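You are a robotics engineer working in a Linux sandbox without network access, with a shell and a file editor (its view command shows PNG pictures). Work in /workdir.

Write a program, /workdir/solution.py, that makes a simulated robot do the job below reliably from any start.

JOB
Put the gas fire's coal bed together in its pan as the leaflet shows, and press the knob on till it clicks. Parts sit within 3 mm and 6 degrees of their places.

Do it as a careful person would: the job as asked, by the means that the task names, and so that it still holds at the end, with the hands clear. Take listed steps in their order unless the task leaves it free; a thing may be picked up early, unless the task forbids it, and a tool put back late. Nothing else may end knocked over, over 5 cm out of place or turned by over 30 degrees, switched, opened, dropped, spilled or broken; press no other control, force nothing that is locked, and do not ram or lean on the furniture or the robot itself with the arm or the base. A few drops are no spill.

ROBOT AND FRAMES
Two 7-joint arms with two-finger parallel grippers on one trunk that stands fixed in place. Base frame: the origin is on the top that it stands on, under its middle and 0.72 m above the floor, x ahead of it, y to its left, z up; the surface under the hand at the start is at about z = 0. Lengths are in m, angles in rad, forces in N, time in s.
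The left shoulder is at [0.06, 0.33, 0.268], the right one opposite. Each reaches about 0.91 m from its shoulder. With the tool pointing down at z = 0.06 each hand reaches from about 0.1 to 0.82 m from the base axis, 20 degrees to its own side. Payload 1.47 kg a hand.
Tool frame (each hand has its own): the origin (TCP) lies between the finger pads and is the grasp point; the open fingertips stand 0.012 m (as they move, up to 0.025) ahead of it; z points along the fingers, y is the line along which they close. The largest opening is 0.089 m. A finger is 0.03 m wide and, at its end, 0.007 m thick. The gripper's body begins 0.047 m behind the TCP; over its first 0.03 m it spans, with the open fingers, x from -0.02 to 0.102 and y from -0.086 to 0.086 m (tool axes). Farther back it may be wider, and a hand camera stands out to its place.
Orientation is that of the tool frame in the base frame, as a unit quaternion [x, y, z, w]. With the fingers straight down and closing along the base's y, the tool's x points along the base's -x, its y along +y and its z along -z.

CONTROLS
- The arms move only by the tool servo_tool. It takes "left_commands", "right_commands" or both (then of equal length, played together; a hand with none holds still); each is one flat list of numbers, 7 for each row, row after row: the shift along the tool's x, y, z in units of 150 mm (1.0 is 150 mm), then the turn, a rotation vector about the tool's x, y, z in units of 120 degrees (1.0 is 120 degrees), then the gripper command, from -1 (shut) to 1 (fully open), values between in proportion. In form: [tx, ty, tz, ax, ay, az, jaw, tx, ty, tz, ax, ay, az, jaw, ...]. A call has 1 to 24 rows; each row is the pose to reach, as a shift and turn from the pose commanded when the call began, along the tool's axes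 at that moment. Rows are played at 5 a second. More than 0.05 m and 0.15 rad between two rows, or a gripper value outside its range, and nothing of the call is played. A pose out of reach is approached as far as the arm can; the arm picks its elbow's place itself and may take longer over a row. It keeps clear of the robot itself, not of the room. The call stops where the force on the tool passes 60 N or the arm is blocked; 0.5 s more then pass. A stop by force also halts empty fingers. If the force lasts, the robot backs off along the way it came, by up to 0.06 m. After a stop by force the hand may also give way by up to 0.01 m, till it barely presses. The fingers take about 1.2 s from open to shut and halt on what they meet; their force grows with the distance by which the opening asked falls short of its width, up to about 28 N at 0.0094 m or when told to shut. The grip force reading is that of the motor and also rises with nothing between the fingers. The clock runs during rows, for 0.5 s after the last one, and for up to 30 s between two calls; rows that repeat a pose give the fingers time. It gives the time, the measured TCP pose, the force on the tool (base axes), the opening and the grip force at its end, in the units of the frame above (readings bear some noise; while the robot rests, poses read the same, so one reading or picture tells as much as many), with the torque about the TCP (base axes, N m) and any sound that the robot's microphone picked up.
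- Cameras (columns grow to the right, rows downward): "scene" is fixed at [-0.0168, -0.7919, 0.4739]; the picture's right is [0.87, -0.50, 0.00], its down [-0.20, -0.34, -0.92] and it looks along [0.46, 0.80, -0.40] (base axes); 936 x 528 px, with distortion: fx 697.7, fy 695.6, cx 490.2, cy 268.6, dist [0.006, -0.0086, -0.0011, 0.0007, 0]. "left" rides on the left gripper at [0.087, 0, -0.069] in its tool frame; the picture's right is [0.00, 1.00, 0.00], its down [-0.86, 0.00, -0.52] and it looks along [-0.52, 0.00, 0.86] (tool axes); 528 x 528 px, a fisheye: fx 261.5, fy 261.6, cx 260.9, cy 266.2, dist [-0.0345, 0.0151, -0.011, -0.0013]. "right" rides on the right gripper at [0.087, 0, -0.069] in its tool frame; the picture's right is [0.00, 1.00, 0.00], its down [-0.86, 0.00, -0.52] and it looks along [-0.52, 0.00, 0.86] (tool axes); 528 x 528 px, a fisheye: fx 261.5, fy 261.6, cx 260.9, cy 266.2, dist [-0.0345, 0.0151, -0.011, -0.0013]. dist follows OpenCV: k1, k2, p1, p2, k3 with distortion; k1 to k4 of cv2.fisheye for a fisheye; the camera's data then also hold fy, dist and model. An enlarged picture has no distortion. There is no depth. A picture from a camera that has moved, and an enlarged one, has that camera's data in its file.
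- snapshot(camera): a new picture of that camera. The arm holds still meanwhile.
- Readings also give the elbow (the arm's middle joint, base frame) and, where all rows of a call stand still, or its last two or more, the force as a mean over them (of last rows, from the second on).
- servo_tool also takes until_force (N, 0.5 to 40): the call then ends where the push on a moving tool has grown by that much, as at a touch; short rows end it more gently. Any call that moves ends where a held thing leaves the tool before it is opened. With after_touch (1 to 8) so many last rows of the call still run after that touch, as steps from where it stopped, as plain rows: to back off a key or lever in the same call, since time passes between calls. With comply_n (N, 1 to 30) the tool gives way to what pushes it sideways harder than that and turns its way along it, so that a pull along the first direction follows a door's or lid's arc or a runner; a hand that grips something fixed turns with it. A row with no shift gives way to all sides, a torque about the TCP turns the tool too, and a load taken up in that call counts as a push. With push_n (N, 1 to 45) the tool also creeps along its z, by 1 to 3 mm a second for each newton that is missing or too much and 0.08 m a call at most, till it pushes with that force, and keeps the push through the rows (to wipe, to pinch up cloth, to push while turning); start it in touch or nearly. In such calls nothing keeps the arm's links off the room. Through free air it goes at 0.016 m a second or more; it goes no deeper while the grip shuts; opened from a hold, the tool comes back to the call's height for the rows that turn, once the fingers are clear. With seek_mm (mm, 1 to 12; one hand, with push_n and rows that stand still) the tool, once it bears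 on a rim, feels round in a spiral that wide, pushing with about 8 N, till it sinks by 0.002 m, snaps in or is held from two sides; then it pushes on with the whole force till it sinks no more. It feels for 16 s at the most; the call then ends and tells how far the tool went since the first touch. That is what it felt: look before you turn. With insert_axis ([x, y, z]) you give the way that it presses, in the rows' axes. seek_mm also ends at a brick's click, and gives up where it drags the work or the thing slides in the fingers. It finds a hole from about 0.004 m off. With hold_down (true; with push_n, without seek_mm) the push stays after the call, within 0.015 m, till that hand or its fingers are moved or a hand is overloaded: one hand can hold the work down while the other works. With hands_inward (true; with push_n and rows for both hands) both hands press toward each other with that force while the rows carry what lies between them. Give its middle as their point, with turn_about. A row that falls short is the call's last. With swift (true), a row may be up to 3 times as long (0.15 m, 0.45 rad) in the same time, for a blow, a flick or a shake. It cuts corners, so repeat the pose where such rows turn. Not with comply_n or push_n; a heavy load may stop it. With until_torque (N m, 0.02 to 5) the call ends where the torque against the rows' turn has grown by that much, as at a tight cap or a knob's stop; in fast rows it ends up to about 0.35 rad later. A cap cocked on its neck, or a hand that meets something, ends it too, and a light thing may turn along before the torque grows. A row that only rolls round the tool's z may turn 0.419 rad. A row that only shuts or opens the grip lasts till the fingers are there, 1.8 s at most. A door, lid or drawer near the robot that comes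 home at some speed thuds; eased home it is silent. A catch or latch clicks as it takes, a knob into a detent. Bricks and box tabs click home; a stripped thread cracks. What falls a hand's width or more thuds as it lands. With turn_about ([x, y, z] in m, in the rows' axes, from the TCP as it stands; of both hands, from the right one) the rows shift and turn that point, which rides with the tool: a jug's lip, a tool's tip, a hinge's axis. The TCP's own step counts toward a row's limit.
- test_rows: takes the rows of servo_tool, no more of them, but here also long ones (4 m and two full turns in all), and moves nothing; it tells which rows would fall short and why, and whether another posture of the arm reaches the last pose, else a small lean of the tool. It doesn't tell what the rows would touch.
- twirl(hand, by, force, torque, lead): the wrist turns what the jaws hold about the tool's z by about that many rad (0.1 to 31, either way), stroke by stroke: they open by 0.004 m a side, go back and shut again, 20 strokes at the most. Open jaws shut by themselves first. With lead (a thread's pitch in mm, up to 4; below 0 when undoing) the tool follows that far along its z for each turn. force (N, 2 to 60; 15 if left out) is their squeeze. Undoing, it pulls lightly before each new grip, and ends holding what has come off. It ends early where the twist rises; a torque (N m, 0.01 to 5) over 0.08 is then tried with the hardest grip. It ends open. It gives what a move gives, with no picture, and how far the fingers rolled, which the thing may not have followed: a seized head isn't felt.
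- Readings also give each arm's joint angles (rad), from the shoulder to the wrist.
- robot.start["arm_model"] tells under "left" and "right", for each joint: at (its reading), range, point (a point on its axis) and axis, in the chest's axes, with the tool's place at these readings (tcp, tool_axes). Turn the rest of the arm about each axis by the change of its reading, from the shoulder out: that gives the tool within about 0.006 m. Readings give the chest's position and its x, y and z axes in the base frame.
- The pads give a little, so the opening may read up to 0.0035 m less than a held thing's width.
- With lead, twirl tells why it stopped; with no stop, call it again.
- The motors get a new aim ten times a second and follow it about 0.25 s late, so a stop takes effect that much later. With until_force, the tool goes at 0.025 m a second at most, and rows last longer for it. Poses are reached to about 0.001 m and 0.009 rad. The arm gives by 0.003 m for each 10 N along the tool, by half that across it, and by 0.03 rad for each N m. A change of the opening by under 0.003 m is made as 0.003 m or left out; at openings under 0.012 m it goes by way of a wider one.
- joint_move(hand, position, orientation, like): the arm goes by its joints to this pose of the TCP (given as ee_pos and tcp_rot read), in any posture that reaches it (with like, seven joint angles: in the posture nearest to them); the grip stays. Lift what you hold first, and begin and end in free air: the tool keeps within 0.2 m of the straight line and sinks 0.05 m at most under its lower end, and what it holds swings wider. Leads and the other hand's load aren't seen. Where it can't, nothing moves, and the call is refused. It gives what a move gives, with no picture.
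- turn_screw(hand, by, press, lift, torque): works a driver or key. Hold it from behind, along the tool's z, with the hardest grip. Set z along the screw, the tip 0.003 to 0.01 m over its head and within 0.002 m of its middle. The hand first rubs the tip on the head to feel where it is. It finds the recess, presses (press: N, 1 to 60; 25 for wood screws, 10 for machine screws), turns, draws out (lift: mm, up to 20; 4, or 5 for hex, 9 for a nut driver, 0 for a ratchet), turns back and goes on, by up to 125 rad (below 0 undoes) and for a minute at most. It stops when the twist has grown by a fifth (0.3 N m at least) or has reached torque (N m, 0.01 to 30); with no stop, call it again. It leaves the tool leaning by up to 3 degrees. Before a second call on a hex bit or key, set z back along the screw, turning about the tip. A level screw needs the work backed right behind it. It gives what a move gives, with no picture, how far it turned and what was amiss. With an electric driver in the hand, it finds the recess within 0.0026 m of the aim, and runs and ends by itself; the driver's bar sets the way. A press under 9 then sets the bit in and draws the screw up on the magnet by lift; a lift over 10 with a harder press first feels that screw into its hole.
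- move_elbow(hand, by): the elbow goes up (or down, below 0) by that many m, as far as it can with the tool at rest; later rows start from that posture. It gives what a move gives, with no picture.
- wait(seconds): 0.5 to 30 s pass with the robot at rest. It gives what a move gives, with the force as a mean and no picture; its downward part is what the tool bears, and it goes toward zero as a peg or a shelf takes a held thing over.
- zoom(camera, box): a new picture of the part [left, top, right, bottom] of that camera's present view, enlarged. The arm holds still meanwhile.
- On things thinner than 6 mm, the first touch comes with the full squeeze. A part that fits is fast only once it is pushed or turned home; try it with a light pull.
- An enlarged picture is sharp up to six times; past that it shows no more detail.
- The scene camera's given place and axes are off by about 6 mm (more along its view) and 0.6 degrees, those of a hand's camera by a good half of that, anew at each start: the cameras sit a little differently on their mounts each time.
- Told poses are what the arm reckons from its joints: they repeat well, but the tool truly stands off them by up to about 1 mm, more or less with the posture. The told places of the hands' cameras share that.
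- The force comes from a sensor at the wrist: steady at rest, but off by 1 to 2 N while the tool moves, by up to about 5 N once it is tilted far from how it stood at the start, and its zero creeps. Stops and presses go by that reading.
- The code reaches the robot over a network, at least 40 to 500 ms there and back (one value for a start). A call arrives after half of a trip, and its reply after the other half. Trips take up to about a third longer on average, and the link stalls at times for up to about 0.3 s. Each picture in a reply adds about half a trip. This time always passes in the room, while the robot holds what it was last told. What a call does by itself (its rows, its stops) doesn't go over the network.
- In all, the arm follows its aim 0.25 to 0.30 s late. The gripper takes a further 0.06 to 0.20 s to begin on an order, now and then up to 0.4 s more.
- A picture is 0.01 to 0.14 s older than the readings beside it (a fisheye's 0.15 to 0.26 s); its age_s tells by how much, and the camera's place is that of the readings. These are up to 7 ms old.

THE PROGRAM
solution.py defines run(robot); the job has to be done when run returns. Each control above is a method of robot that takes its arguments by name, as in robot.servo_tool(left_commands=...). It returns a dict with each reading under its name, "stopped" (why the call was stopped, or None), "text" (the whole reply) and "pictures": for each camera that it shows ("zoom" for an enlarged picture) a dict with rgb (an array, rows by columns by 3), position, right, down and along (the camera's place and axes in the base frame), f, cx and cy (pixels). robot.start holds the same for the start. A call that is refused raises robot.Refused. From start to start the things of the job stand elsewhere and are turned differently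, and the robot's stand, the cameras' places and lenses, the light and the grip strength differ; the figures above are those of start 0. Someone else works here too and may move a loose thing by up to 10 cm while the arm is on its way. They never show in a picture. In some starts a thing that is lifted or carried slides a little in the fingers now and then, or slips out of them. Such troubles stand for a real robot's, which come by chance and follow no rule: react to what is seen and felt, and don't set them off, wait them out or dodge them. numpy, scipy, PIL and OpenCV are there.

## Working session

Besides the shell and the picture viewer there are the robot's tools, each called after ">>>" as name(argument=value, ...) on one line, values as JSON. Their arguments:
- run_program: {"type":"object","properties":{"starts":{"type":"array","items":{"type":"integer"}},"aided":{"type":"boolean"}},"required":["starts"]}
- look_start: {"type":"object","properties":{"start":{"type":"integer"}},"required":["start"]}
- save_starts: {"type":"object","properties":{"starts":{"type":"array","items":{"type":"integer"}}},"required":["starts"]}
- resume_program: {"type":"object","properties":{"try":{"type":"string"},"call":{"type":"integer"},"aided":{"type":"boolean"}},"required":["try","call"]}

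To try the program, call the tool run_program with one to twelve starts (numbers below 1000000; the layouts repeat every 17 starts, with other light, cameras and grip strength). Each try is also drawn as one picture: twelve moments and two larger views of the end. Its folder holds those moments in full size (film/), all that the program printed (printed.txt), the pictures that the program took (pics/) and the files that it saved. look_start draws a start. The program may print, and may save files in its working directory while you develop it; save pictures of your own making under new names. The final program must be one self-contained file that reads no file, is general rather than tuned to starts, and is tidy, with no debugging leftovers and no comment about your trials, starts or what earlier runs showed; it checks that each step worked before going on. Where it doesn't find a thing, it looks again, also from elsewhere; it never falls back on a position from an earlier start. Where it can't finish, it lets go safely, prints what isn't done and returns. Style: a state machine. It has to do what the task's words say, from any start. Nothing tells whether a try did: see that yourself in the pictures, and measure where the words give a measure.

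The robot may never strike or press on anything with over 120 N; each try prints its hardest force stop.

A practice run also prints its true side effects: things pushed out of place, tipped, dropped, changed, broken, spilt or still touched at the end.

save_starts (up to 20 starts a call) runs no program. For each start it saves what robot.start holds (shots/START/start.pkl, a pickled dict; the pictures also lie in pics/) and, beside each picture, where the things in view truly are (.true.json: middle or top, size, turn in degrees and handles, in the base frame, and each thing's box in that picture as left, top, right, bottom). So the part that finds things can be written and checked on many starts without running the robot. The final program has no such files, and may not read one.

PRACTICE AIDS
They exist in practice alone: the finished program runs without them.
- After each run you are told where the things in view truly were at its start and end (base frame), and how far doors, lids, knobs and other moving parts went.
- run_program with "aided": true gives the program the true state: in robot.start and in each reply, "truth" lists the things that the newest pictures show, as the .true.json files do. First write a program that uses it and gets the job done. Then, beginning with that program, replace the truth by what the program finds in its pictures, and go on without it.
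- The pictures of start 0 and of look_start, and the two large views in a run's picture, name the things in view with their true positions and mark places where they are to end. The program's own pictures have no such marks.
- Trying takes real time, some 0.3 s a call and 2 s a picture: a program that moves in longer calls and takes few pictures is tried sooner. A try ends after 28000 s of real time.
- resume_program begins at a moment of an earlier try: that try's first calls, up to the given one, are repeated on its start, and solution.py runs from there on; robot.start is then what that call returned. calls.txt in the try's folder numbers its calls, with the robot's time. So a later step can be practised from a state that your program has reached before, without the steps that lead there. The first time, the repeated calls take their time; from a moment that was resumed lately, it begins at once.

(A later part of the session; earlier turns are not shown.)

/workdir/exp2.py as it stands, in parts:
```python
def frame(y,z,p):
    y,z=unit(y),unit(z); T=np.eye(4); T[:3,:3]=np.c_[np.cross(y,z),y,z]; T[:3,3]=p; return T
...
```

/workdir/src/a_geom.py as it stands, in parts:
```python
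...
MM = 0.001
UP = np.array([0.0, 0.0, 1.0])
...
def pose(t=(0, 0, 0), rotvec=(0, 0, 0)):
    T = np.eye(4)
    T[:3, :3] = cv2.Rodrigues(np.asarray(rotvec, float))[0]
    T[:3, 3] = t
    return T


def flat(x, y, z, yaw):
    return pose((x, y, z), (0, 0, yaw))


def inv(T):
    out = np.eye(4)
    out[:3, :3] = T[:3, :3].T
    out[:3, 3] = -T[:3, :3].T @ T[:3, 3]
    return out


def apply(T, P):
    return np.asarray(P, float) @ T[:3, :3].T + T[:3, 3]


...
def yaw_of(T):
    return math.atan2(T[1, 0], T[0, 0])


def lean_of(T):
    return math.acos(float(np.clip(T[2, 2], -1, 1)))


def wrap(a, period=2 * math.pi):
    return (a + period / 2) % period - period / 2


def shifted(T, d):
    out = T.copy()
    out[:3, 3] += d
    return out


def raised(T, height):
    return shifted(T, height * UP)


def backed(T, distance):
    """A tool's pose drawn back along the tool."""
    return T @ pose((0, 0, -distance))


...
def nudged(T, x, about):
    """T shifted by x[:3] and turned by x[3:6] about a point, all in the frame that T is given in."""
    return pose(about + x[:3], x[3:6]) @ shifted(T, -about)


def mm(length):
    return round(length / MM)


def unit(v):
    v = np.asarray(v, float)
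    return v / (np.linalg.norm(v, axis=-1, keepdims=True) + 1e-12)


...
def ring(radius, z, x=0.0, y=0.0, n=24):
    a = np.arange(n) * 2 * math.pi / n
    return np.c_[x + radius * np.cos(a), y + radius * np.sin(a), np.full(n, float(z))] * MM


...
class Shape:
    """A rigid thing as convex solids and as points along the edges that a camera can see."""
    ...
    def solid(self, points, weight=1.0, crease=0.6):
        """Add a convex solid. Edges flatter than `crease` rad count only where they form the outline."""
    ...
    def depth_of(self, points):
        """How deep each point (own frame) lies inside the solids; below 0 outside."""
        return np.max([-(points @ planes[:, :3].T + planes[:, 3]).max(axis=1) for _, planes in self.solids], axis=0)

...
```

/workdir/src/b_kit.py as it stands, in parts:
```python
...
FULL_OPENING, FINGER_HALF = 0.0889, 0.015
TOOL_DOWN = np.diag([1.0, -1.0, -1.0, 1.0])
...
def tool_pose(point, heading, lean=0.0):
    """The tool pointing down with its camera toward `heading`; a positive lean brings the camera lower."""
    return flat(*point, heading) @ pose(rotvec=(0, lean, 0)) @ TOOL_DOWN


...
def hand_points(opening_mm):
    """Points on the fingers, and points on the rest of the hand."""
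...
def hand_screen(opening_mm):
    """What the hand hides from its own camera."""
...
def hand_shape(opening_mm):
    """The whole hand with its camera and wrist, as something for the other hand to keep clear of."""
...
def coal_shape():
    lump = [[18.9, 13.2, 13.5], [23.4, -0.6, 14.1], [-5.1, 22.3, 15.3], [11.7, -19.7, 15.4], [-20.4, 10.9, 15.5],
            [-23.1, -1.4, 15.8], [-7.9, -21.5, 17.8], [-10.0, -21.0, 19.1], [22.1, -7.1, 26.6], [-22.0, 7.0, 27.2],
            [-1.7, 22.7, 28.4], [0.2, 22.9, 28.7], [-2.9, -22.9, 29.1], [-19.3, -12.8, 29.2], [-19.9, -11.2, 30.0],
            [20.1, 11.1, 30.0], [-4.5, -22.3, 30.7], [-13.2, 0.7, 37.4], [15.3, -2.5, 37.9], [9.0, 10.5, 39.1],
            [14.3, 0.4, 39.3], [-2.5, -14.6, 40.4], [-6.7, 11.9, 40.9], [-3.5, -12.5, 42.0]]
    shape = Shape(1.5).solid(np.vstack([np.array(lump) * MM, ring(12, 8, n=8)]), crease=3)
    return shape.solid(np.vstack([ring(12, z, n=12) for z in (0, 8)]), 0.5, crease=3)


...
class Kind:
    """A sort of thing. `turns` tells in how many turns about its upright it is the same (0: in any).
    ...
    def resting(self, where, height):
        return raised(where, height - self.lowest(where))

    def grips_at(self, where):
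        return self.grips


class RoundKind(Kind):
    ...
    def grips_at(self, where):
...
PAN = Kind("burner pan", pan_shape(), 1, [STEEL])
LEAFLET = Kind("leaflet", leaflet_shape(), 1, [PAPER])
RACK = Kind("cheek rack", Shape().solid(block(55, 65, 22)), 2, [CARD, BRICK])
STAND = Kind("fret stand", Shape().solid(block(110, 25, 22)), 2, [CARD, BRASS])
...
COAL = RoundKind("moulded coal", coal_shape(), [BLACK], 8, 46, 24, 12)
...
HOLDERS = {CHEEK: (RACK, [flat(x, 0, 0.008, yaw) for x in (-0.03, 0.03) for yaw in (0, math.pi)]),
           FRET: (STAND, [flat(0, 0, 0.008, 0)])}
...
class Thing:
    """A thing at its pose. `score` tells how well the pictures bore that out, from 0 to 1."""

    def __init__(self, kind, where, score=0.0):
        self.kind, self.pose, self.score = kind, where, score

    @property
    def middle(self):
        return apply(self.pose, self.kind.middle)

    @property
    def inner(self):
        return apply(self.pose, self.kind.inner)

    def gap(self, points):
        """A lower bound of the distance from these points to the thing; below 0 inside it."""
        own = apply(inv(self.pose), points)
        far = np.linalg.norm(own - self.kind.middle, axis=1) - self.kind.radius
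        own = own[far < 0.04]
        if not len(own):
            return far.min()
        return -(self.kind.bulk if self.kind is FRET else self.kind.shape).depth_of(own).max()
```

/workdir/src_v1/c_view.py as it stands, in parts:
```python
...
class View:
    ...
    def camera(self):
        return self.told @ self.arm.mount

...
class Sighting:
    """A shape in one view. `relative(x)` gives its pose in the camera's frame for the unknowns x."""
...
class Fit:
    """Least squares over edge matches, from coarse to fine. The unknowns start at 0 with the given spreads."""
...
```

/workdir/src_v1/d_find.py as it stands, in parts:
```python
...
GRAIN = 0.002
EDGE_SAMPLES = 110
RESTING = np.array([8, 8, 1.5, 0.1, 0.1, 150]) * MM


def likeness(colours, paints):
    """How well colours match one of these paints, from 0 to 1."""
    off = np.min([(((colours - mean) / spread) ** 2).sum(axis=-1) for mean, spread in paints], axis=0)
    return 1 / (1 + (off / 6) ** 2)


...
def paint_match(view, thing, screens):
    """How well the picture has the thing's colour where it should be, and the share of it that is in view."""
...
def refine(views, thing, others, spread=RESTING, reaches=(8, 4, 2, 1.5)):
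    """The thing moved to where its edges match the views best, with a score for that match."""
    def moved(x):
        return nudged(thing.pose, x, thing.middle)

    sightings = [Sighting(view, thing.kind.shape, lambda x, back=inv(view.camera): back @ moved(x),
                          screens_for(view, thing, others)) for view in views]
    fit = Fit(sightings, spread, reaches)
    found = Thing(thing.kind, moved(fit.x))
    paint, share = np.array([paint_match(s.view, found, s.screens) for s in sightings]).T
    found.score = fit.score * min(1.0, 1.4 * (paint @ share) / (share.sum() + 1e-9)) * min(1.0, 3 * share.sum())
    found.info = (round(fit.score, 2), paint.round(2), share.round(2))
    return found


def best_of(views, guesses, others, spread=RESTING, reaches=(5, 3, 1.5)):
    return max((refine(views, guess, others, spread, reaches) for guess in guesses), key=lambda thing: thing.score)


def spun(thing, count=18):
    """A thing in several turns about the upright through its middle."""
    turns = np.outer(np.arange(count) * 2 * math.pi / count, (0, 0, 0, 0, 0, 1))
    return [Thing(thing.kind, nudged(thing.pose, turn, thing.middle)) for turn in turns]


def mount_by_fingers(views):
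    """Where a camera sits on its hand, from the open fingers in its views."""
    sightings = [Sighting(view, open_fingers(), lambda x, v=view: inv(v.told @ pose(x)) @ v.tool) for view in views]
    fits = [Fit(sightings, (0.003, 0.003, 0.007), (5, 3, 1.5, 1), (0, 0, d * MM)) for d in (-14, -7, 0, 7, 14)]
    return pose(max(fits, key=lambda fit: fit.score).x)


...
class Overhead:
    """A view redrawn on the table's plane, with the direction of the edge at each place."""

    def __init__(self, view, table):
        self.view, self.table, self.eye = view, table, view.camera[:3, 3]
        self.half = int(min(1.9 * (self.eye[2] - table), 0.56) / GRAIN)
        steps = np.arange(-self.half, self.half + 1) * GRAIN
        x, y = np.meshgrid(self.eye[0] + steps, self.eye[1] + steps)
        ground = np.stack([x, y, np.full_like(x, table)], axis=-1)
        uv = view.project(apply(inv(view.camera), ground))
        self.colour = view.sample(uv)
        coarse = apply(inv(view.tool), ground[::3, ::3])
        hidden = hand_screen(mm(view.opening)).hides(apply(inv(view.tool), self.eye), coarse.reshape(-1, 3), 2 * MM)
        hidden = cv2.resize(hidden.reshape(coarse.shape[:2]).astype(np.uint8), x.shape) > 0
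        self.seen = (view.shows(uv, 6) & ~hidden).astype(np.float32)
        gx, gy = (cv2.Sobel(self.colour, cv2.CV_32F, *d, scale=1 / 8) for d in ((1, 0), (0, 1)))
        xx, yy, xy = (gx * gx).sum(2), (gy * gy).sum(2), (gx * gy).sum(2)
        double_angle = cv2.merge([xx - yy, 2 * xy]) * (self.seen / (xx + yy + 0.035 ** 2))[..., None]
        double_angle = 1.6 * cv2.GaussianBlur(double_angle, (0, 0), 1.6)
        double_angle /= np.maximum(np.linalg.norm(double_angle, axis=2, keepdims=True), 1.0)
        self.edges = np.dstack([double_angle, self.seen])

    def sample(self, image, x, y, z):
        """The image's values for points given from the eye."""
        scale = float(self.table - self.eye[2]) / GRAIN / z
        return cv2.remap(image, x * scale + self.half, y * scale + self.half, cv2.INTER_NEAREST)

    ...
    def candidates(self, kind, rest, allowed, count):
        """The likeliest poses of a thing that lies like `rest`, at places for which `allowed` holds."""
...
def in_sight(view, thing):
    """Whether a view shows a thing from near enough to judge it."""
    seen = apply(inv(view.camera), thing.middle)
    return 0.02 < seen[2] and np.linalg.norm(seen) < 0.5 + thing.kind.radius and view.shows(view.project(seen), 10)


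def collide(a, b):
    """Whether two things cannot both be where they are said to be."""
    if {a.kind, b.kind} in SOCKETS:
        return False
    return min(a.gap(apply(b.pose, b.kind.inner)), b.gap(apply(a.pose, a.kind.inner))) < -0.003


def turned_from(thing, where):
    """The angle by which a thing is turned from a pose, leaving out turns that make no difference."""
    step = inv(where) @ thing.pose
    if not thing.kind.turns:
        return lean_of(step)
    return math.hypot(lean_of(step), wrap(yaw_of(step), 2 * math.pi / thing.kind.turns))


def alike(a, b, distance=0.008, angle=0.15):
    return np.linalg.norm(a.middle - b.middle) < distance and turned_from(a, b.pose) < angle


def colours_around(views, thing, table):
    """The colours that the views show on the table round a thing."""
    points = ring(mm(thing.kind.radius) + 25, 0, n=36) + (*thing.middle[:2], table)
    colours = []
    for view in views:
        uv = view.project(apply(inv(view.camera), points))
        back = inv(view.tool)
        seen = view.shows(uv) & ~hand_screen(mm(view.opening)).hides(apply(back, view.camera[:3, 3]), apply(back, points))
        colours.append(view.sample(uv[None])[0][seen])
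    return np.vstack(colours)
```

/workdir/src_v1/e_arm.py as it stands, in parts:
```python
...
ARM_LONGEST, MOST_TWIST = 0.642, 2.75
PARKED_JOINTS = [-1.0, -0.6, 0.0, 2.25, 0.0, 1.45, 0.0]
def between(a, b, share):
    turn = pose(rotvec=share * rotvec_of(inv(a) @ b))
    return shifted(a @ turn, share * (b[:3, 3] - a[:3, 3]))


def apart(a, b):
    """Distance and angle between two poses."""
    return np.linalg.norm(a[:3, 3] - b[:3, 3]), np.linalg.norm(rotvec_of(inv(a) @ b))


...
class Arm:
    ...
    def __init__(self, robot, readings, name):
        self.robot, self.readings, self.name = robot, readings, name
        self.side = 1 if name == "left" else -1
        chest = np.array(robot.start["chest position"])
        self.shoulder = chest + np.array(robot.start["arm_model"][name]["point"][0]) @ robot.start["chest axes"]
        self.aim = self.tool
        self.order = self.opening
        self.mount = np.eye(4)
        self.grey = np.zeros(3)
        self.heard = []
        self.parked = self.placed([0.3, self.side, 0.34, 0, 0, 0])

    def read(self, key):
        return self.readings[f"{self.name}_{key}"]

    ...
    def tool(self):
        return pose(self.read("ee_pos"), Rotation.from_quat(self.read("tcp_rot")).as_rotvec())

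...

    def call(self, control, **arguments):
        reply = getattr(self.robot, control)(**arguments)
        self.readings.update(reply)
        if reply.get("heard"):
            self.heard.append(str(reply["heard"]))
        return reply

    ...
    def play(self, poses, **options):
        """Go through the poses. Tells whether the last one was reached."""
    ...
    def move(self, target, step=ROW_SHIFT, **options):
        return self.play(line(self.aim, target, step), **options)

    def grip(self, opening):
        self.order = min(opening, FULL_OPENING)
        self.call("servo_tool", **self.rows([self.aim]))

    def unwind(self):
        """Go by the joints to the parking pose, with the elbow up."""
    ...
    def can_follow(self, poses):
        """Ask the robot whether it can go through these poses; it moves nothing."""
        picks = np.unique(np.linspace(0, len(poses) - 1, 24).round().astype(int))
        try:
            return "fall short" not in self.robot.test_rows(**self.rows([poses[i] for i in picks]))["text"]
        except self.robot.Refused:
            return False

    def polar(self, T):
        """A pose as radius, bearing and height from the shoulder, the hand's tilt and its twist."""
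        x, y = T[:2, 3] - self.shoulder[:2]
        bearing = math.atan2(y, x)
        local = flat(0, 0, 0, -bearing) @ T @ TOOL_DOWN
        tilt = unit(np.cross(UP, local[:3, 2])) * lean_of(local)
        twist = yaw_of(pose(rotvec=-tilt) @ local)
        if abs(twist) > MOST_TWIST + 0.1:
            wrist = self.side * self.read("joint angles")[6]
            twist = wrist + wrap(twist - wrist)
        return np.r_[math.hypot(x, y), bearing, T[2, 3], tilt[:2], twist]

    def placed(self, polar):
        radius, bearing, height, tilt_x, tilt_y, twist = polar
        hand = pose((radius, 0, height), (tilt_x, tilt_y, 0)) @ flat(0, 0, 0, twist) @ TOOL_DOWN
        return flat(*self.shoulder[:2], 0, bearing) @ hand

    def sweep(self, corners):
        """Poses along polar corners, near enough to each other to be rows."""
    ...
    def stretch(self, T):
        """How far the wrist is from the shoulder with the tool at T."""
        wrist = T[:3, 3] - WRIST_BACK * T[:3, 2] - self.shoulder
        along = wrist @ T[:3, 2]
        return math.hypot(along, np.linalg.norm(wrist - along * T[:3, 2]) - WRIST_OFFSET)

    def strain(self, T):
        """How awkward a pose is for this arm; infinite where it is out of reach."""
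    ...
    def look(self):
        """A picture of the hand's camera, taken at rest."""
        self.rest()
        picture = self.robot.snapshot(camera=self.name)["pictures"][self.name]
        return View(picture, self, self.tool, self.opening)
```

```bash
cd /workdir && cat > src/f_plan.py <<'EOF'


# ---------------------------------------------------------------- keeping clear

HIGHEST, CRUISE, CLEAR = 0.42, 0.15, 0.025
LOOK_BACK = 0.07

COLUMN = Kind("column", Shape().solid(np.vstack([ring(64, -20, n=12), ring(64, 12, n=12)]), 0.0)
              .solid(np.vstack([ring(46, z, n=12) for z in (0, 330)]), 0.0))
MAST = Kind("mast", Shape().solid(np.vstack([ring(50, z, n=12) for z in (0, 100)]), 0.0)
            .solid(np.vstack([ring(25, z, n=12) for z in (0, 700)]), 0.0))


@functools.lru_cache(maxsize=None)
def hand_kind(opening_mm):
    return Kind("hand", hand_shape(opening_mm))


def hand_at(T, opening):
    return Thing(hand_kind(mm(opening)), T)


def whole_hand(opening):
    return np.vstack(hand_points(mm(opening)))


def clearance(points, things):
    return min((thing.gap(points) for thing in things), default=1.0)


def crowding(T, opening, things, table, margin=0.002):
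    """The cost of coming to T along the tool and of rising from it; infinite where the hand would touch."""
    fingers, body = (apply(T, p) for p in hand_points(mm(opening)))
    if body[:, 2].min() < table + 0.006 + margin or fingers[:, 2].min() < table - 0.001 + margin:
        return math.inf
    points = np.vstack([fingers, body])
    steps = [0.025 * UP] + [-back * T[:3, 2] for back in (0, 0.02, 0.045, LOOK_BACK)]
    gap = clearance(np.vstack([points + step for step in steps]), things)
    return math.inf if gap < margin else (max(0.0, 0.016 - gap) / 0.005) ** 2


def arches(arm, a, b, lowest):
    """Polar corners of ways from a to b that rise, go over and come down, the lowest first."""
    for height in np.arange(max(a[2], b[2], lowest), max(HIGHEST, a[2], b[2]) + 0.01, 0.03):
        for nearest, farthest in ((0.25 if abs(a[1] - b[1]) > 0.3 else 0.2, 1.0), (0.26, 0.5), (0.3, 0.36)):
            out, over = a.copy(), b.copy()
            for corner in (out, over):
                corner[0], corner[2] = np.clip(corner[0], nearest, farthest), height
                while arm.stretch(arm.placed(corner)) > ARM_LONGEST and corner[0] > 0.3:
                    corner[0] -= 0.005
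            yield [a, out, over, b]


def detours(a, b):
    """Polar corners of ways from a to b by other postures."""
    for radius, height, share in np.random.default_rng(0).uniform((0.28, 0.18, 0), (0.45, 0.36, 1), (24, 3)):
        out, over = (np.r_[radius, end[1], height, share * end[3:5], end[5]] for end in (a, b))
        yield [a, out, over, b]


def routes(arm, start, end, points, things, table, lowest=0.0):
    """Ways from start to end on which these points of the tool keep clear of the things and the table."""
    def gap(poses):
        moved = np.vstack([apply(T, points) for T in poses])
        return min(clearance(moved, things), moved[:, 2].min() - table)

    a, b = arm.polar(start), arm.polar(end)
    at_ends, tight = min(CLEAR, 0.8 * gap([start, end])), []
    for ways in (arches(arm, a, b, lowest), detours(a, b)):
        clear = 0
        for corners in ways:
            poses = arm.sweep(corners) or [end]
            passed = poses + [between(p, q, 0.5) for p, q in zip([start] + poses, poses)]
            far = [T for T in passed if min(apart(T, start)[0], apart(T, end)[0]) >= 0.05]
            gaps = gap(passed), gap(far) if far else 1.0
            if gaps[0] >= at_ends and gaps[1] >= CLEAR:
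                yield poses
                clear += 1
            elif gaps[0] > min(at_ends, 0.004):
                tight.append((-sum(gaps), len(tight), poses))
            if clear == 4:
                break
    for _, _, poses in sorted(tight)[:4]:
        yield poses


def viewpoints(arm, target, distance, things, heading):
    """Tool poses from which the hand's camera looks down on a point, the handiest first."""
    choices, twist = [], arm.polar(arm.aim)[5]
    for towards, lean, farther in itertools.product(np.radians(range(0, 360, 30)), (0.0, -0.3, 0.3), (0.0, 0.06)):
        T = tool_pose(target, towards, lean) @ pose((-0.07, 0, -distance - farther))
        cost = arm.strain(T) + 3 * abs(lean) + 20 * farther + 4 * abs(wrap(towards - heading))
        if cost < math.inf and clearance(apply(T, whole_hand(FULL_OPENING)), things) > CLEAR:
            choices.append((cost + 0.3 * abs(arm.polar(T)[5] - twist), len(choices), T))
    return [T for _, _, T in sorted(choices)]


# ---------------------------------------------------------------- choosing a grip and a goal

ROOMS_TO_GRIP = ((0.020, 0.0), (0.008, 3.0))
ROOM_TO_RELEASE = 0.010
STEEPEST = math.radians(66)
ROUNDABOUT, PER_TILT = 30.0, 16.0
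MEETING_POINTS = ((0.33, 0.0, 0.21), (0.30, 0.0, 0.28))

Pick = collections.namedtuple("Pick", "cost thing arm grip opening")
Goal = collections.namedtuple("Goal", "cost way place taker", defaults=[None])


def cheapest(choices):
    return sorted((choice for choice in choices if choice.cost < math.inf), key=lambda choice: choice.cost)


def same_places(kind, where):
    """The poses in which a part fills the same place."""
    count = kind.turns or 24
    return [where @ flat(0, 0, 0, 2 * math.pi * i / count) for i in range(count)]


def effort(arm, T):
    if lean_of(T @ TOOL_DOWN) > STEEPEST:
        return math.inf
    return max(arm.strain(T), arm.strain(backed(T, LOOK_BACK)))


class Planner:
    """Weighs the ways to bring a part to a seat: straight, by way of the other hand, or by way of the table.

    Without a seat the part is only to be put aside. `margin` is the least gap between the hand and other things."""

    def __init__(self, scene, thing, seat, margin=0.002):
        self.scene, self.thing, self.kind, self.seat, self.margin = scene, thing, thing.kind, seat, margin
        self.others, self.table = scene.others(thing), scene.table
        self.placing_costs = {}

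    def pick(self, arm, where, grip, others):
        T = where @ grip.tool
        cost = grip.cost + effort(arm, T)
        if cost == math.inf or crowding(T, grip.width, others, self.table) == math.inf:
            return Pick(math.inf, self.thing, arm, grip, FULL_OPENING)
        crowded, opening = min((crowding(T, opening, others, self.table) + extra, opening)
                               for room, extra in ROOMS_TO_GRIP for opening in [min(grip.width + room, FULL_OPENING)])
        return Pick(cost + crowded, self.thing, arm, grip, opening)

    def placing(self, arm, place, grip):
        """The cost of having the part at a place and letting go of it there."""
        T = place @ grip.tool
        key = (arm.name, mm(grip.width), *(T.round(4).ravel() + 0.0))
        if key not in self.placing_costs:
            cost = effort(arm, T)
            if cost < math.inf:
                cost += crowding(T, grip.width + ROOM_TO_RELEASE, self.others, self.table, self.margin)
            self.placing_costs[key] = cost
        return self.placing_costs[key]

    def seatings(self, arm, grip):
        """A coal fits in any turn, but is put as the leaflet draws it wherever that can be done."""
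        places = [] if self.seat is None else same_places(self.kind, self.seat)
        return cheapest(Goal(self.placing(arm, place, grip) + 12 * (turn > 0 and self.kind is COAL), "seat", place)
                        for turn, place in enumerate(places))

    def clear_of_others(self, place):
        return clearance(apply(place, self.kind.shape.edges[::3, :3]), self.others)

    def passings(self, giver, grip):
        """Places in the air where both hands meet in a V and the other one takes the part for its seat."""
        taker, goals = self.scene.partner(giver), []
        for second in self.kind.grips:
            a, b = grip.tool[:3, 2], second.tool[:3, 2]
            onward = self.seatings(taker, second) if -0.6 < a @ b < 0.5 else []
            if not onward:
                continue
            level = pose(rotvec=Rotation.align_vectors([(0, -giver.side, 0), -UP], unit([a - b, a + b]))[0].as_rotvec())
            level = shifted(level, -apply(level, (grip.tool[:3, 3] + second.tool[:3, 3]) / 2))
            for point, yaw in itertools.product(MEETING_POINTS, (0.0, -0.4, 0.4)):
                place = flat(*point, yaw) @ level
                cost = ROUNDABOUT + onward[0].cost + self.placing(giver, place, grip) + 20 * point[2] + abs(yaw)
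                if cost < math.inf and self.clear_of_others(place) > CLEAR:
                    taking = self.pick(taker, place, second, self.others + [hand_at(place @ grip.tool, grip.width)])
                    cost += crowding(place @ grip.tool, grip.width + ROOM_TO_RELEASE,
                                     [hand_at(place @ second.tool, second.width)], self.table)
                    goals.append(Goal(cost + taking.cost, "hand", place, taking))
        return cheapest(goals)

    def landing(self, grip):
        """The pose nearest to upright in which the part can be put on the table in this grip, and its cost."""
        axis = grip.tool[:3, 2] - 0.001 * grip.tool[:3, 0]
        swing = unit(np.cross(UP, axis)) * math.acos(np.clip(-axis[2], -1, 1))
        for share in np.linspace(0, 1, 19):
            lie = self.kind.resting(pose(rotvec=share * swing), self.table)
            T = lie @ grip.tool
            if lean_of(T @ TOOL_DOWN) < STEEPEST - 0.05 and crowding(T, grip.width, [], self.table, self.margin) == 0:
                break
        topples = self.kind in HOLDERS and share > 0
        cost = ROUNDABOUT + 10 + PER_TILT * lean_of(lie) + 100 * topples
        return shifted(lie, -apply(lie, self.kind.middle) * (1, 1, 0)), cost

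    @functools.cached_property
    def spots(self):
        """Free places on the table, each with its cost: the best are roomy and handy for the arm by the seat."""
        aim = self.thing.middle if self.seat is None else self.seat[:3, 3]
        shoulder = min((arm.shoulder for arm in self.scene.arms), key=lambda point: np.linalg.norm(point - aim))
        spots = []
        for spot in self.scene.table_grid():
            room = clearance(np.array([[*spot, self.table + 0.02]]), self.others)
            cost = 120 * max(0.0, 0.08 + 0.6 * self.kind.radius - room) + 6 * np.linalg.norm(spot - self.thing.middle[:2])
            if room > 0.05:
                spots.append((cost + 25 * abs(np.linalg.norm(spot - shoulder[:2]) - 0.42), *spot))
        return sorted(spots)

    def set_downs(self, arm, grip):
        lie, landing = self.landing(grip)
        spots = [spot for spot in self.spots if 0.22 < np.linalg.norm(spot[1:] - arm.shoulder[:2]) < 0.66]
        rough = cheapest(Goal(landing + cost + effort(arm, place @ grip.tool), "table", place)
                         for cost, x, y in spots[:8] for yaw in np.radians(range(0, 360, 30))
                         for place in [flat(x, y, 0, yaw) @ lie])
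        return cheapest(goal._replace(cost=goal.cost + self.placing(arm, goal.place, grip) + max(0.0, 10 - 200 * room))
                        for goal in rough[:30] if (room := self.clear_of_others(goal.place)) > 0.015)

    def goals(self, arm, grip):
        """What an arm can do with the part in this grip, the best first."""
        straight = self.seatings(arm, grip)
        yield from (goal for goal in straight[:3] if goal.cost < ROUNDABOUT)
        yield from cheapest([goal for goal in straight[:3] if goal.cost >= ROUNDABOUT]
                            + self.passings(arm, grip)[:3] + self.set_downs(arm, grip)[:4])

    @functools.cached_property
    def picks(self):
        return cheapest(self.pick(arm, self.thing.pose, grip, self.others)
                        for arm in self.scene.arms for grip in self.kind.grips_at(self.thing.pose))

    def straight_moves(self):
        return [(pick, goal) for pick in self.picks for goal in self.seatings(pick.arm, pick.grip)[:1]]

    def roundabout_moves(self):
        picks = sorted(self.picks, key=lambda pick: pick.cost + self.landing(pick.grip)[1])
        picks = [pick for arm in self.scene.arms for pick in [pick for pick in picks if pick.arm is arm][:6]]
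        return [(pick, goal) for pick in picks
                for goal in self.passings(pick.arm, pick.grip)[:2] + self.set_downs(pick.arm, pick.grip)[:1]]


def moves(planners):
    """Pairs of a pick and a goal for any of these planners' parts, the best first."""
    def cost(move):
        return move[0].cost + move[1].cost

    straight = sorted((move for planner in planners for move in planner.straight_moves()), key=cost)[:24]
    yield from (move for move in straight if cost(move) < ROUNDABOUT)
    yield from sorted([move for move in straight if cost(move) >= ROUNDABOUT]
                      + [move for planner in planners for move in planner.roundabout_moves()], key=cost)[:24]
EOF
cat > src/g_scene.py <<'EOF'


# ---------------------------------------------------------------- what is known, and looking for the rest

PLAIN, SURE, GOOD, FAIR, FAINT = 0.8, 0.68, 0.52, 0.42, 0.25
LOOSE = np.array([8, 8, 8, 120, 120, 150]) * MM
IN_SEAT = np.array([1.5, 1.5, 1.0, 4, 4, 20]) * MM
PAN_DRIFT = np.array([2, 2, 1.5, 2, 2, 8]) * MM
LEVELS = (0.0, 0.034, 0.07)

# Places to look from, for either arm: radius, bearing, outward tilt and twist.
SURVEYS = ([(0.36, bearing, 0.0, -1.3) for bearing in (0.75, 0.0, -0.75)],
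           [(0.25, bearing, 0.0, 0.0) for bearing in (-1.1, 0.0, 1.1)] + [(0.46, 0.5, 0.0, 0.0), (0.46, -0.4, 0.0, 0.0)],
           [(0.32, bearing, 0.5, 0.0) for bearing in (0.7, 0.0, -0.7)])


@functools.lru_cache(maxsize=14)
def overhead_of(view, height):
    return Overhead(view, height)


class Scene:
    """The things found so far, and the moves of the arms that serve to look at them."""

    def __init__(self, arms):
        self.arms, self.active = arms, arms[0]
        self.robot_parts = [Thing(COLUMN, pose((*arm.shoulder[:2], 0))) for arm in arms] + [Thing(MAST, pose())]
        self.things, self.seated, self.ruled_out = [], [], []
        self.pan, self.table, self.ground = None, 0.0, None
        self.on_table = [thing.middle[:2] for thing in self.robot_parts]

    def of_kind(self, kind):
        return [thing for thing in self.things if thing.kind is kind]

    def loose_parts(self):
        return [thing for thing in self.things if thing.kind.depth and thing not in self.seated]

    def others(self, thing):
        return [other for other in self.things + self.robot_parts if other is not thing]

    def partner(self, arm):
        return self.arms[arm is self.arms[0]]

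    def around(self, arm, thing):
        """The other things, with the other hand."""
        partner = self.partner(arm)
        return self.others(thing) + [hand_at(partner.tool, partner.opening)]

    def table_grid(self):
        """Points that lie between things that stand on the table, and so are on it too."""
        sides = ConvexHull(self.on_table).equations
        grid = np.array(list(itertools.product(np.arange(0.1, 0.7, 0.03), np.arange(-1.0, 1.0, 0.03))))
        return grid[(grid @ sides[:, :2].T + sides[:, 2]).max(axis=1) < 0]

    # -- moving about

    def travel(self, arm, end):
        """Go to a pose round all known things. Tells whether the tool got there."""
        points = whole_hand(max(arm.opening, arm.order))
        if arm.load:
            points = np.vstack([points, apply(arm.in_hand, arm.load.kind.shape.edges[::3, :3])])
        lowest = CRUISE if not arm.load and apart(arm.aim, end)[0] > 0.12 else 0.0
        for poses in routes(arm, arm.aim, end, points, self.around(arm, arm.load), self.table, lowest):
            if arm.can_follow(poses):
                return arm.play(poses)
        return False

    def park(self, arm):
        if apart(arm.aim, arm.parked)[0] > 0.01 and not self.travel(arm, arm.parked):
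            arm.move(raised(arm.aim, max(0.0, arm.parked[2, 3] - arm.aim[2, 3])), until_force=15)
        strange = np.abs(np.array(arm.read("joint angles")) - PARKED_JOINTS).max() > 1.2
        if (strange or apart(arm.aim, arm.parked)[0] > 0.01) and arm.aim[2, 3] > 0.3:
            arm.unwind()

    def use(self, arm):
        """Make room for an arm."""
        self.park(self.partner(arm))
        self.active = arm

    def look_at(self, target, distance, heading):
        """A view down on a point by the handier arm, or None."""
        def bother(arm):
            return np.linalg.norm(target[:2] - arm.shoulder[:2]) + (0.0 if arm is self.active else 0.35)

        for arm in sorted(self.arms, key=bother):
            for T in viewpoints(arm, target, distance, self.others(None), heading)[:3]:
                self.use(arm)
                if self.travel(arm, T):
                    return arm.look()
        return None

    def look_round(self, target, distance, turns):
        """Views on a point from several sides."""
        views = (self.look_at(target, distance, self.active.polar(pose(target))[1] + turn) for turn in turns)
        return [view for view in views if view]

    def survey(self, arm, stations):
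        self.use(arm)
        arm.order = FULL_OPENING
        poses = [arm.placed([radius, arm.side * bearing, 0.34, 0, -tilt, arm.side * twist])
                 for radius, bearing, tilt, twist in stations]
        return [arm.look() for T in poses if self.travel(arm, T)]

    # -- finding

    def within_reach(self, points):
        distances = [np.linalg.norm(points[:, :2] - arm.shoulder[:2], axis=1) for arm in self.arms]
        return (np.min(distances, axis=0) < 0.75) & (points[:, 0] > -0.05)

    def belongs(self, views, thing):
        """From 0 to 1: how far the top round a thing looks like the top that the pan stands on."""
        if self.ground is None or not thing.kind.depth and thing.kind not in (RACK, STAND):
            return 1.0
        if self.pan.gap(thing.middle[None]) < thing.kind.radius + 0.05:
            return 1.0
        colours = colours_around(views, thing, self.table)
        return min(1.0, 0.3 + 2 * likeness(colours, [self.ground]).mean()) if len(colours) else 0.5

    def fits_in(self, thing):
        return not any(collide(thing, other) for other in self.others(thing))

    def seeds(self, views, kind, near, fallen):
        """Rough poses at which single views seem to show a thing of a kind besides the known ones."""
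        known = self.others(None)

        def free(points):
            ok = self.within_reach(points)
            if near is not None:
                ok &= np.linalg.norm(points[:, :2] - near[:2], axis=1) < 0.22
            for other in known:
                ok &= other.kind.shape.depth_of(apply(inv(other.pose), points)) < 0.002
            return ok

        def rough(rests, count):
            plane = self.table + (0.2 if kind is LEAFLET else 0.0)
            return [(view, guess) for view in views for rest in rests
                    for guess in overhead_of(view, plane).candidates(kind, raised(rest, self.table), free, count)]

        spread = RESTING if self.pan else RESTING * (1, 1, 5, 1, 1, 1)
        standing = raised(kind.lies[0], 0.008 if kind in HOLDERS else 0.0)
        seeds = [refine([view], guess, known, spread) for view, guess in rough([standing], 4)]
        if fallen:
            lying = rough([raised(lie, level) for lie in kind.lies for level in LEVELS], 2)
            lying.sort(key=lambda pair: -pair[1].score)
            seeds += [refine([view], guess, known, LOOSE, (10, 6, 3, 2)) for view, guess in lying[:48]]
        seeds.sort(key=lambda thing: -thing.score)
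        holder, places = HOLDERS.get(kind, (None, ()))
        return [Thing(kind, thing.pose @ place) for thing in self.of_kind(holder) for place in places] + seeds

    def guesses(self, views, kind, near=None, fallen=False):
        """Things of a kind that the views together seem to show, the likeliest first."""
        spread = LOOSE if fallen else RESTING if self.pan else RESTING * (1, 1, 5, 1, 1, 1)
        tried, found = [], []
        for seed in self.seeds(views, kind, near, fallen):
            showing = [view for view in views if in_sight(view, seed)]
            if showing and len(tried) < 14 and not any(alike(seed, other) for other in tried + self.ruled_out):
                tried.append(seed)
                thing = refine(showing, seed, self.others(None), spread, (10, 6, 3, 1.5) if fallen else (6, 3, 1.5))
                thing.score *= self.belongs(showing, thing)
                if thing.score > FAINT and self.fits_in(thing):
                    found.append(thing)
        centre = self.pan.middle if self.pan else np.zeros(3)
        return sorted(found, key=lambda thing: 0.6 * max(0.5, np.linalg.norm(thing.middle - centre)) - thing.score)

    def closer(self, guess):
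        """A thing as near views from several sides show it, in whatever way it lies."""
        kind, others, distance = guess.kind, self.others(guess), 0.07 + guess.kind.radius
        views = self.look_round(guess.middle, distance, (1.0, -1.0))
        if not views:
            return guess
        starts = spun(settled(guess, self.table), 18 if kind is COAL else 2)
        if not kind.turns:
            starts += spun(Thing(kind, pose(guess.middle - kind.middle)), len(starts))
        thing = best_of(views, starts, others, RESTING * (1, 1, 2, 1, 1, 1), (10, 5, 3, 1.5))
        if kind.depth and (thing.score < PLAIN or lean_of(thing.pose) > 0.01):
            views += self.look_round(thing.middle, distance, (0.0,))
            thing = refine(views, thing, others, RESTING, (3, 1.5))
            lying = best_of(views, [guess, thing] + tumbled(views, thing, others), others, LOOSE, (8, 4, 2, 1.5))
            if lying.score > 1.08 * thing.score:
                thing = lying
        thing = settled(thing, self.table)
        thing.score *= self.belongs(views, thing)
        return thing

    def find(self, kind, views, near=None, fallen=False):
        """Look for one more thing of a kind in these views, and from close by where they leave doubt."""
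        large = kind in (PAN, LEAFLET)
        guesses = self.guesses(views, kind, near, fallen)
        fresh = (guess for guess in guesses if not any(alike(guess, other, 0.02, 0.3) for other in self.ruled_out))
        for guess in itertools.islice(fresh, 3):
            thing = guess if large or (guess.score > SURE and not fallen) else self.closer(guess)
            if thing.score > (FAIR if large else GOOD) and self.fits_in(thing):
                self.things.append(thing)
                self.add_holder(thing, views)
                if kind not in (RACK, STAND):
                    self.on_table.append(thing.middle[:2])
                return thing
            self.ruled_out.append(guess)
        return None

    def add_holder(self, part, views):
        """Note the holder in which a part stands, if it isn't known yet."""
        holder, places = HOLDERS.get(part.kind, (None, ()))
        if holder and lean_of(part.pose) < 0.05 and clearance(part.pose[None, :3, 3], self.of_kind(holder)) > 0:
            starts = [Thing(holder, holder.resting(part.pose @ inv(place), self.table)) for place in places]
            thing = best_of([view for view in views if in_sight(view, part)] or views, starts, self.things)
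            if thing.score > FAIR and self.fits_in(thing):
                self.things.append(thing)

    def hunt(self, kind, near=None):
        """Look for a thing of a kind afresh: round a point if one is given, then all over the table."""
        self.ruled_out, fallen = [], kind.depth > 0
        if near is not None:
            views = self.look_round(np.r_[near[:2], self.table], 0.22, (1.0, 0.0, -1.0))
            if thing := self.find(kind, views, near, fallen):
                return thing
        for stations in SURVEYS:
            for arm in (self.active, self.partner(self.active)):
                if thing := self.find(kind, self.survey(arm, stations), None, fallen):
                    return thing
        return None

    # -- the pan

    def calibrate(self, arm):
        """Look at the pan from three sides to learn how the hand's camera sits. Gives the views if that worked."""
        self.use(arm)
        radius, bearing = arm.polar(self.pan.pose)[:2]
        views = []
        for twist, tilt_x, tilt_y, distance in ((-1.5, -0.3, 0, 0.27), (1.5, 0.3, 0, 0.27), (0, 0, -0.25, 0.19)):
            over = arm.placed([radius, bearing, self.table, tilt_x, tilt_y, twist]) @ pose((-0.04, 0, -distance))
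            polar = arm.polar(over)
            polar[0] = max(polar[0], 0.2)
            while polar[0] > 0.2 and (arm.stretch(arm.placed(polar)) > ARM_LONGEST - 0.04 or clearance(
                    apply(arm.placed(polar), whole_hand(FULL_OPENING)), self.others(None)) < CLEAR):
                polar[0] -= 0.01
            if self.travel(arm, arm.placed(polar)):
                views.append(arm.look())
        if len(views) < 2:
            return []
        correction, pan = calibrate(views, self.pan, self.others(self.pan))
        if pan.score < GOOD:
            return []
        arm.mount, self.pan.pose, self.table = arm.mount @ correction, pan.pose, pan.pose[2, 3]
        self.ground = (np.median(colours_around(views, pan, self.table), axis=0), (0.45, 0.15, 0.05))
        return views

    def shift_pan(self, where):
        for thing in self.seated:
            thing.pose = where @ inv(self.pan.pose) @ thing.pose
        self.pan.pose = where

    def follow_pan(self, views):
        """Bring the pan's pose up to date from near views. Tells whether they show it about where it was."""
        level = Thing(PAN, flat(*self.pan.pose[:2, 3], self.table, yaw_of(self.pan.pose)))
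        pan = refine(views, level, self.others(self.pan), PAN_DRIFT, (4, 2, 1.5))
        if pan.score < GOOD:
            starts = [Thing(PAN, shifted(level.pose, step)) for step in ring(10, 0, n=6)]
            pushed = best_of(views, starts, self.others(self.pan), RESTING, (10, 5, 3, 1.5))
            if pushed.score > max(FAIR, 1.25 * pan.score):
                pan = pushed
        if pan.score > FAINT:
            self.shift_pan(pan.pose)
        return pan.score > FAINT

    def find_pan_again(self):
        known = [self.pan] + self.seated
        self.things = [thing for thing in self.things if thing not in known]
        found = self.hunt(PAN, self.pan.middle)
        self.things = known + [thing for thing in self.things if thing is not found]
        if found:
            self.shift_pan(found.pose)
        return found is not None

    # -- checking

    def recheck(self, view, thing):
        """Bring a thing's pose up to date from a near view. Tells whether it is still about there."""
        upright = lean_of(thing.pose) < 0.01
        starts = spun(thing) if thing.kind is COAL and upright else [thing]
        spread = RESTING * (0.5, 0.5, 1, 1, 1, 0.5) if upright else LOOSE * 0.35
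        seen = best_of([view], starts, self.around(view.arm, thing), spread)
        if seen.score > FAIR:
            thing.pose = settled(seen, self.table).pose
        return seen.score > FAIR

    def sits(self, thing, foot):
        """Look whether a part is in its seat, given in the pan's frame, and note where it is."""
        kind, others, views = thing.kind, self.others(thing), []
        heading = yaw_of(self.active.aim)
        for turn in (0.8, -0.8, 2.4):
            view = self.look_at(apply(self.pan.pose @ foot, kind.middle), 0.06 + 0.7 * kind.radius, heading + turn)
            if not view:
                continue
            views.append(view)
            self.follow_pan(views)
            seat = self.pan.pose @ foot
            inside = refine(views, Thing(kind, seat), others, IN_SEAT, (3, 2, 1.5))
            starts = [thing, inside] + [Thing(kind, raised(seat, share * kind.depth)) for share in (0.5, 1)]
            free = best_of(views, starts, others, LOOSE * 0.6, (6, 3, 2, 1.5))
            seen = inside if inside.score > 0.9 * free.score else free
            thing.pose, thing.score = seen.pose, seen.score
            if seen.score > FAIR and in_place(seen, seat):
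                return True
        return False
EOF
python - <<'EOF'
import re
p='/workdir/src/d_find.py'; s=open(p).read()
s=s.replace('''    found.info = (round(fit.score, 2), paint.round(2), share.round(2))
''','')
s=s.replace('''    """A view redrawn on the table's plane, with the direction of the edge at each place."""

    def __init__(self, view, table):
        self.view, self.table, self.eye = view, table, view.camera[:3, 3]
        self.half = int(min(1.9 * (self.eye[2] - table), 0.56) / GRAIN)''','''    """A view redrawn on a level plane, with the direction of the edge at each place."""

    def __init__(self, view, height):
        self.view, self.eye = view, view.camera[:3, 3]
        self.height = min(height, self.eye[2] - 0.1)
        self.half = int(min(2.8 * (self.eye[2] - self.height), 0.56) / GRAIN)''')
s=s.replace('np.full_like(x, table)], axis=-1)','np.full_like(x, self.height)], axis=-1)').replace('float(self.table - self.eye[2])','float(self.height - self.eye[2])')
s=s.replace('''def mount_by_fingers''','''def tumbled(views, thing, others):
    """The likeliest of all the ways in which a round part may have rolled over."""
    if thing.kind.turns:
        return []
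    turns = Rotation.random(500, np.random.default_rng(0)).as_rotvec()
    starts = [Thing(thing.kind, nudged(thing.pose, np.r_[0, 0, 0, turn], thing.middle)) for turn in turns]
    rough = [refine(views, start, others, LOOSE * (1, 1, 1, 2, 2, 2), (3,)) for start in starts]
    return sorted(rough, key=lambda found: -found.score)[:16]


def settled(thing, table):
    """The thing laid level if it nearly is, and onto the table if it nearly touches it."""
    axes = np.vstack([thing.pose[:3, :3].T, -thing.pose[:3, :3].T])
    upward, where = axes[axes[:, 2].argmax()], thing.pose
    if abs(thing.kind.lowest(where) - table) < 0.005:
        if upward[2] > math.cos(0.06):
            where = nudged(where, np.r_[0, 0, 0, np.cross(upward, UP)], thing.middle)
        where = thing.kind.resting(where, table)
    return Thing(thing.kind, where, thing.score)


def sighted_in_hand(view, kind, gripped, slide):
    """How far a held part has slid and tipped between the pads since it was gripped, and the score for that."""
    back = inv(view.camera) @ view.tool
    screens = [(hand_screen(mm(view.opening)), back)]
    spread = IN_HAND if kind.turns else IN_HAND * (0.7, 1, 1, 3, 1, 8)
    sighting = Sighting(view, kind.shape, lambda x: back @ nudged(gripped, x, np.zeros(3)), screens)
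    down = unit(-view.tool[2, :3] * (1, 0, 1))
    tips = [(0.0, 0.0), (-0.07, 0.0), (0.07, 0.0)] + [(pitch, 0.06) for pitch in (-0.05, 0.05) if kind.radius > 0.1]
    starts = [np.r_[fall * down + pitch * pivot * UP, 0, pitch, 0]
              for fall in (0, 0.005, 0.01, 0.016, 0.024) for pitch, pivot in tips]
    fits = [Fit([sighting], spread, (5, 3, 1.5, 1.5), start) for start in starts + [slide]]
    fit = max(fits, key=lambda f: f.score - 0.01 * np.sum((f.x / spread) ** 2))
    part = Thing(kind, view.tool @ nudged(gripped, fit.x, np.zeros(3)))
    return fit.x, fit.score * min(1.0, 0.4 + 1.6 * paint_match(view, part, screens)[0])


def mount_by_fingers''')
s=s.replace('''RESTING = np.array([8, 8, 1.5, 0.1, 0.1, 150]) * MM
''','''
# How far a thing may be from where it is thought to be: shifts and turns along and about x, y and z.
RESTING = np.array([8, 8, 1.5, 0.1, 0.1, 150]) * MM
LOOSE = np.array([8, 8, 8, 120, 120, 150]) * MM
IN_HAND = np.array([3, 1, 8, 15, 70, 15]) * MM
IN_SEAT = np.array([1.5, 1.5, 1.0, 4, 4, 20]) * MM
PAN_DRIFT = np.array([2, 2, 1.5, 2, 2, 8]) * MM
''')
s=s.replace('''def colours_around''','''def in_place(thing, seat):
    """Whether a part is down in its seat, and within the job's 3 mm and 6 degrees with a little to spare."""
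    step = thing.middle - apply(seat, thing.kind.middle)
    turned_little = turned_from(thing, seat) < math.radians(4 if thing.kind.turns else 5.5)
    return np.linalg.norm(step[:2]) < 2.8 * MM and abs(step[2]) < 0.45 * thing.kind.depth and turned_little


def colours_around''')
open(p,'w').write(s)
p='/workdir/src/g_scene.py'; s=open(p).read()
s=s.replace('''LOOSE = np.array([8, 8, 8, 120, 120, 150]) * MM
IN_SEAT = np.array([1.5, 1.5, 1.0, 4, 4, 20]) * MM
PAN_DRIFT = np.array([2, 2, 1.5, 2, 2, 8]) * MM
''','')
open(p,'w').write(s)
p='/workdir/src/e_arm.py'; s=open(p).read()
s=s.replace('''        self.heard = []
''','''        self.heard = []
        self.load, self.gripped, self.slide = None, np.eye(4), np.zeros(6)
''')
s=s.replace('''    def call(self''','''    @property
    def in_hand(self):
        """The pose of the load in the tool's frame."""
        return nudged(self.gripped, self.slide, np.zeros(3))

    @property
    def holding(self):
        return self.order == 0 and self.opening > 0.004

    def call(self''')
open(p,'w').write(s)
# coal: 1.2 % smaller
p='/workdir/src/b_kit.py'; s=open(p).read()
i=s.index('    lump = [[18.9'); j=s.index('    shape = Shape(1.5).solid(np.vstack([np.array(lump)')
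import numpy as np
L=np.array(eval(s[i:j].split('=',1)[1].strip().replace('\n','')))
L=((L-[0,0,24])*0.988+[0,0,24]).round(1)
items=['[%.1f, %.1f, %.1f]'%tuple(r) for r in L]
lines=[', '.join(items[k:k+5]) for k in range(0,len(items),5)]
s=s[:i]+'    lump = ['+',\n            '.join(lines)+']\n'+s[j:]
open(p,'w').write(s)
EOF
grep -h "sits" runs/014*/dev.txt | wc -l; grep -h -A3 "^insert valve" runs/014*/dev.txt | cut -c1-190 | head -24; grep -h -A4 "^press" runs/014*/dev.txt | cut -c1-190 | head -14
```

```text
87
insert valve knob call 413 t 567 cpu 60
    short 0.9 pan err [-1.  -0.  -0.5] tilt 0/0 dyaw -0
check valve knob call 416 t 572 cpu 60
    sits True (np.float64(0.95), np.float64(0.95), array([-0.2,  0.7, -0.9]), 0.8, 1) err [ 0.3 -1.3 -1.7] tilt 0/0 dyaw -69
--
insert valve knob call 392 t 654 cpu 74
    short 2.1 pan err [ 0.6 -1.4 -1.6] tilt 0/0 dyaw 0
check valve knob call 395 t 660 cpu 74
    sits True (np.float64(0.88), np.float64(0.9), array([-0.1, -0.4,  1.7]), 1.2, 1) err [-0.7 -0.7 -2. ] tilt 0/0 dyaw 83
--
insert valve knob call 359 t 602 cpu 74
    short 2.4 pan err [-0.4 -0.8 -1.8] tilt 0/0 dyaw 0
check valve knob call 362 t 609 cpu 74
    sits True (np.float64(0.95), np.float64(0.97), array([-0.8,  0.1, -1.7]), 0.3, 1) err [-0.3 -0.1 -3.1] tilt 0/0 dyaw -42
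--
insert valve knob call 428 t 637 cpu 63
    short 1.0 pan err [-1.3  0.1 -1.2] tilt 0/0 dyaw -0
check valve knob call 431 t 642 cpu 63
    sits True (np.float64(0.94), np.float64(0.94), array([ 0.1,  0.2, -1.2]), 0.2, 1) err [-0.5 -0.6 -1.6] tilt 0/0 dyaw 2
--
insert valve knob call 561 t 763 cpu 84
    short 11.0 pan err [-0.5 -0.4  1.5] tilt 0/0 dyaw 0
align valve knob call 563 t 766 cpu 84
    held 0.93 slid [-0.6  0.1  1.1] [-0.  -0.7 -0.2] err [-1.  -0.3 -0.3] tilt 0/0 dyaw 104
press valve knob call 420 t 576 cpu 60
      HEARD snap call 425
inspect call 426 t 587 cpu 60
finish valve knob call 426 t 587 cpu 60
END ok calls 428 pics 83 t 592 cpu 60 elbows {'left': (0.3979, 355), 'right': (0.451, 216)} {'grasp': 10, 'insert': 10, 'feel_in': 0, 'lost': 0, 'look_again': 1, 'press': 1}
--
press valve knob call 403 t 678 cpu 75
      HEARD snap call 408
inspect call 409 t 692 cpu 75
finish valve knob call 409 t 692 cpu 75
END ok calls 412 pics 81 t 698 cpu 75 elbows {'left': (0.412, 80), 'right': (0.431, 393)} {'grasp': 9, 'insert': 10, 'feel_in': 1, 'lost': 0, 'look_again': 1, 'press': 1}
--
press valve knob call 366 t 613 cpu 74
      HEARD snap call 371
```

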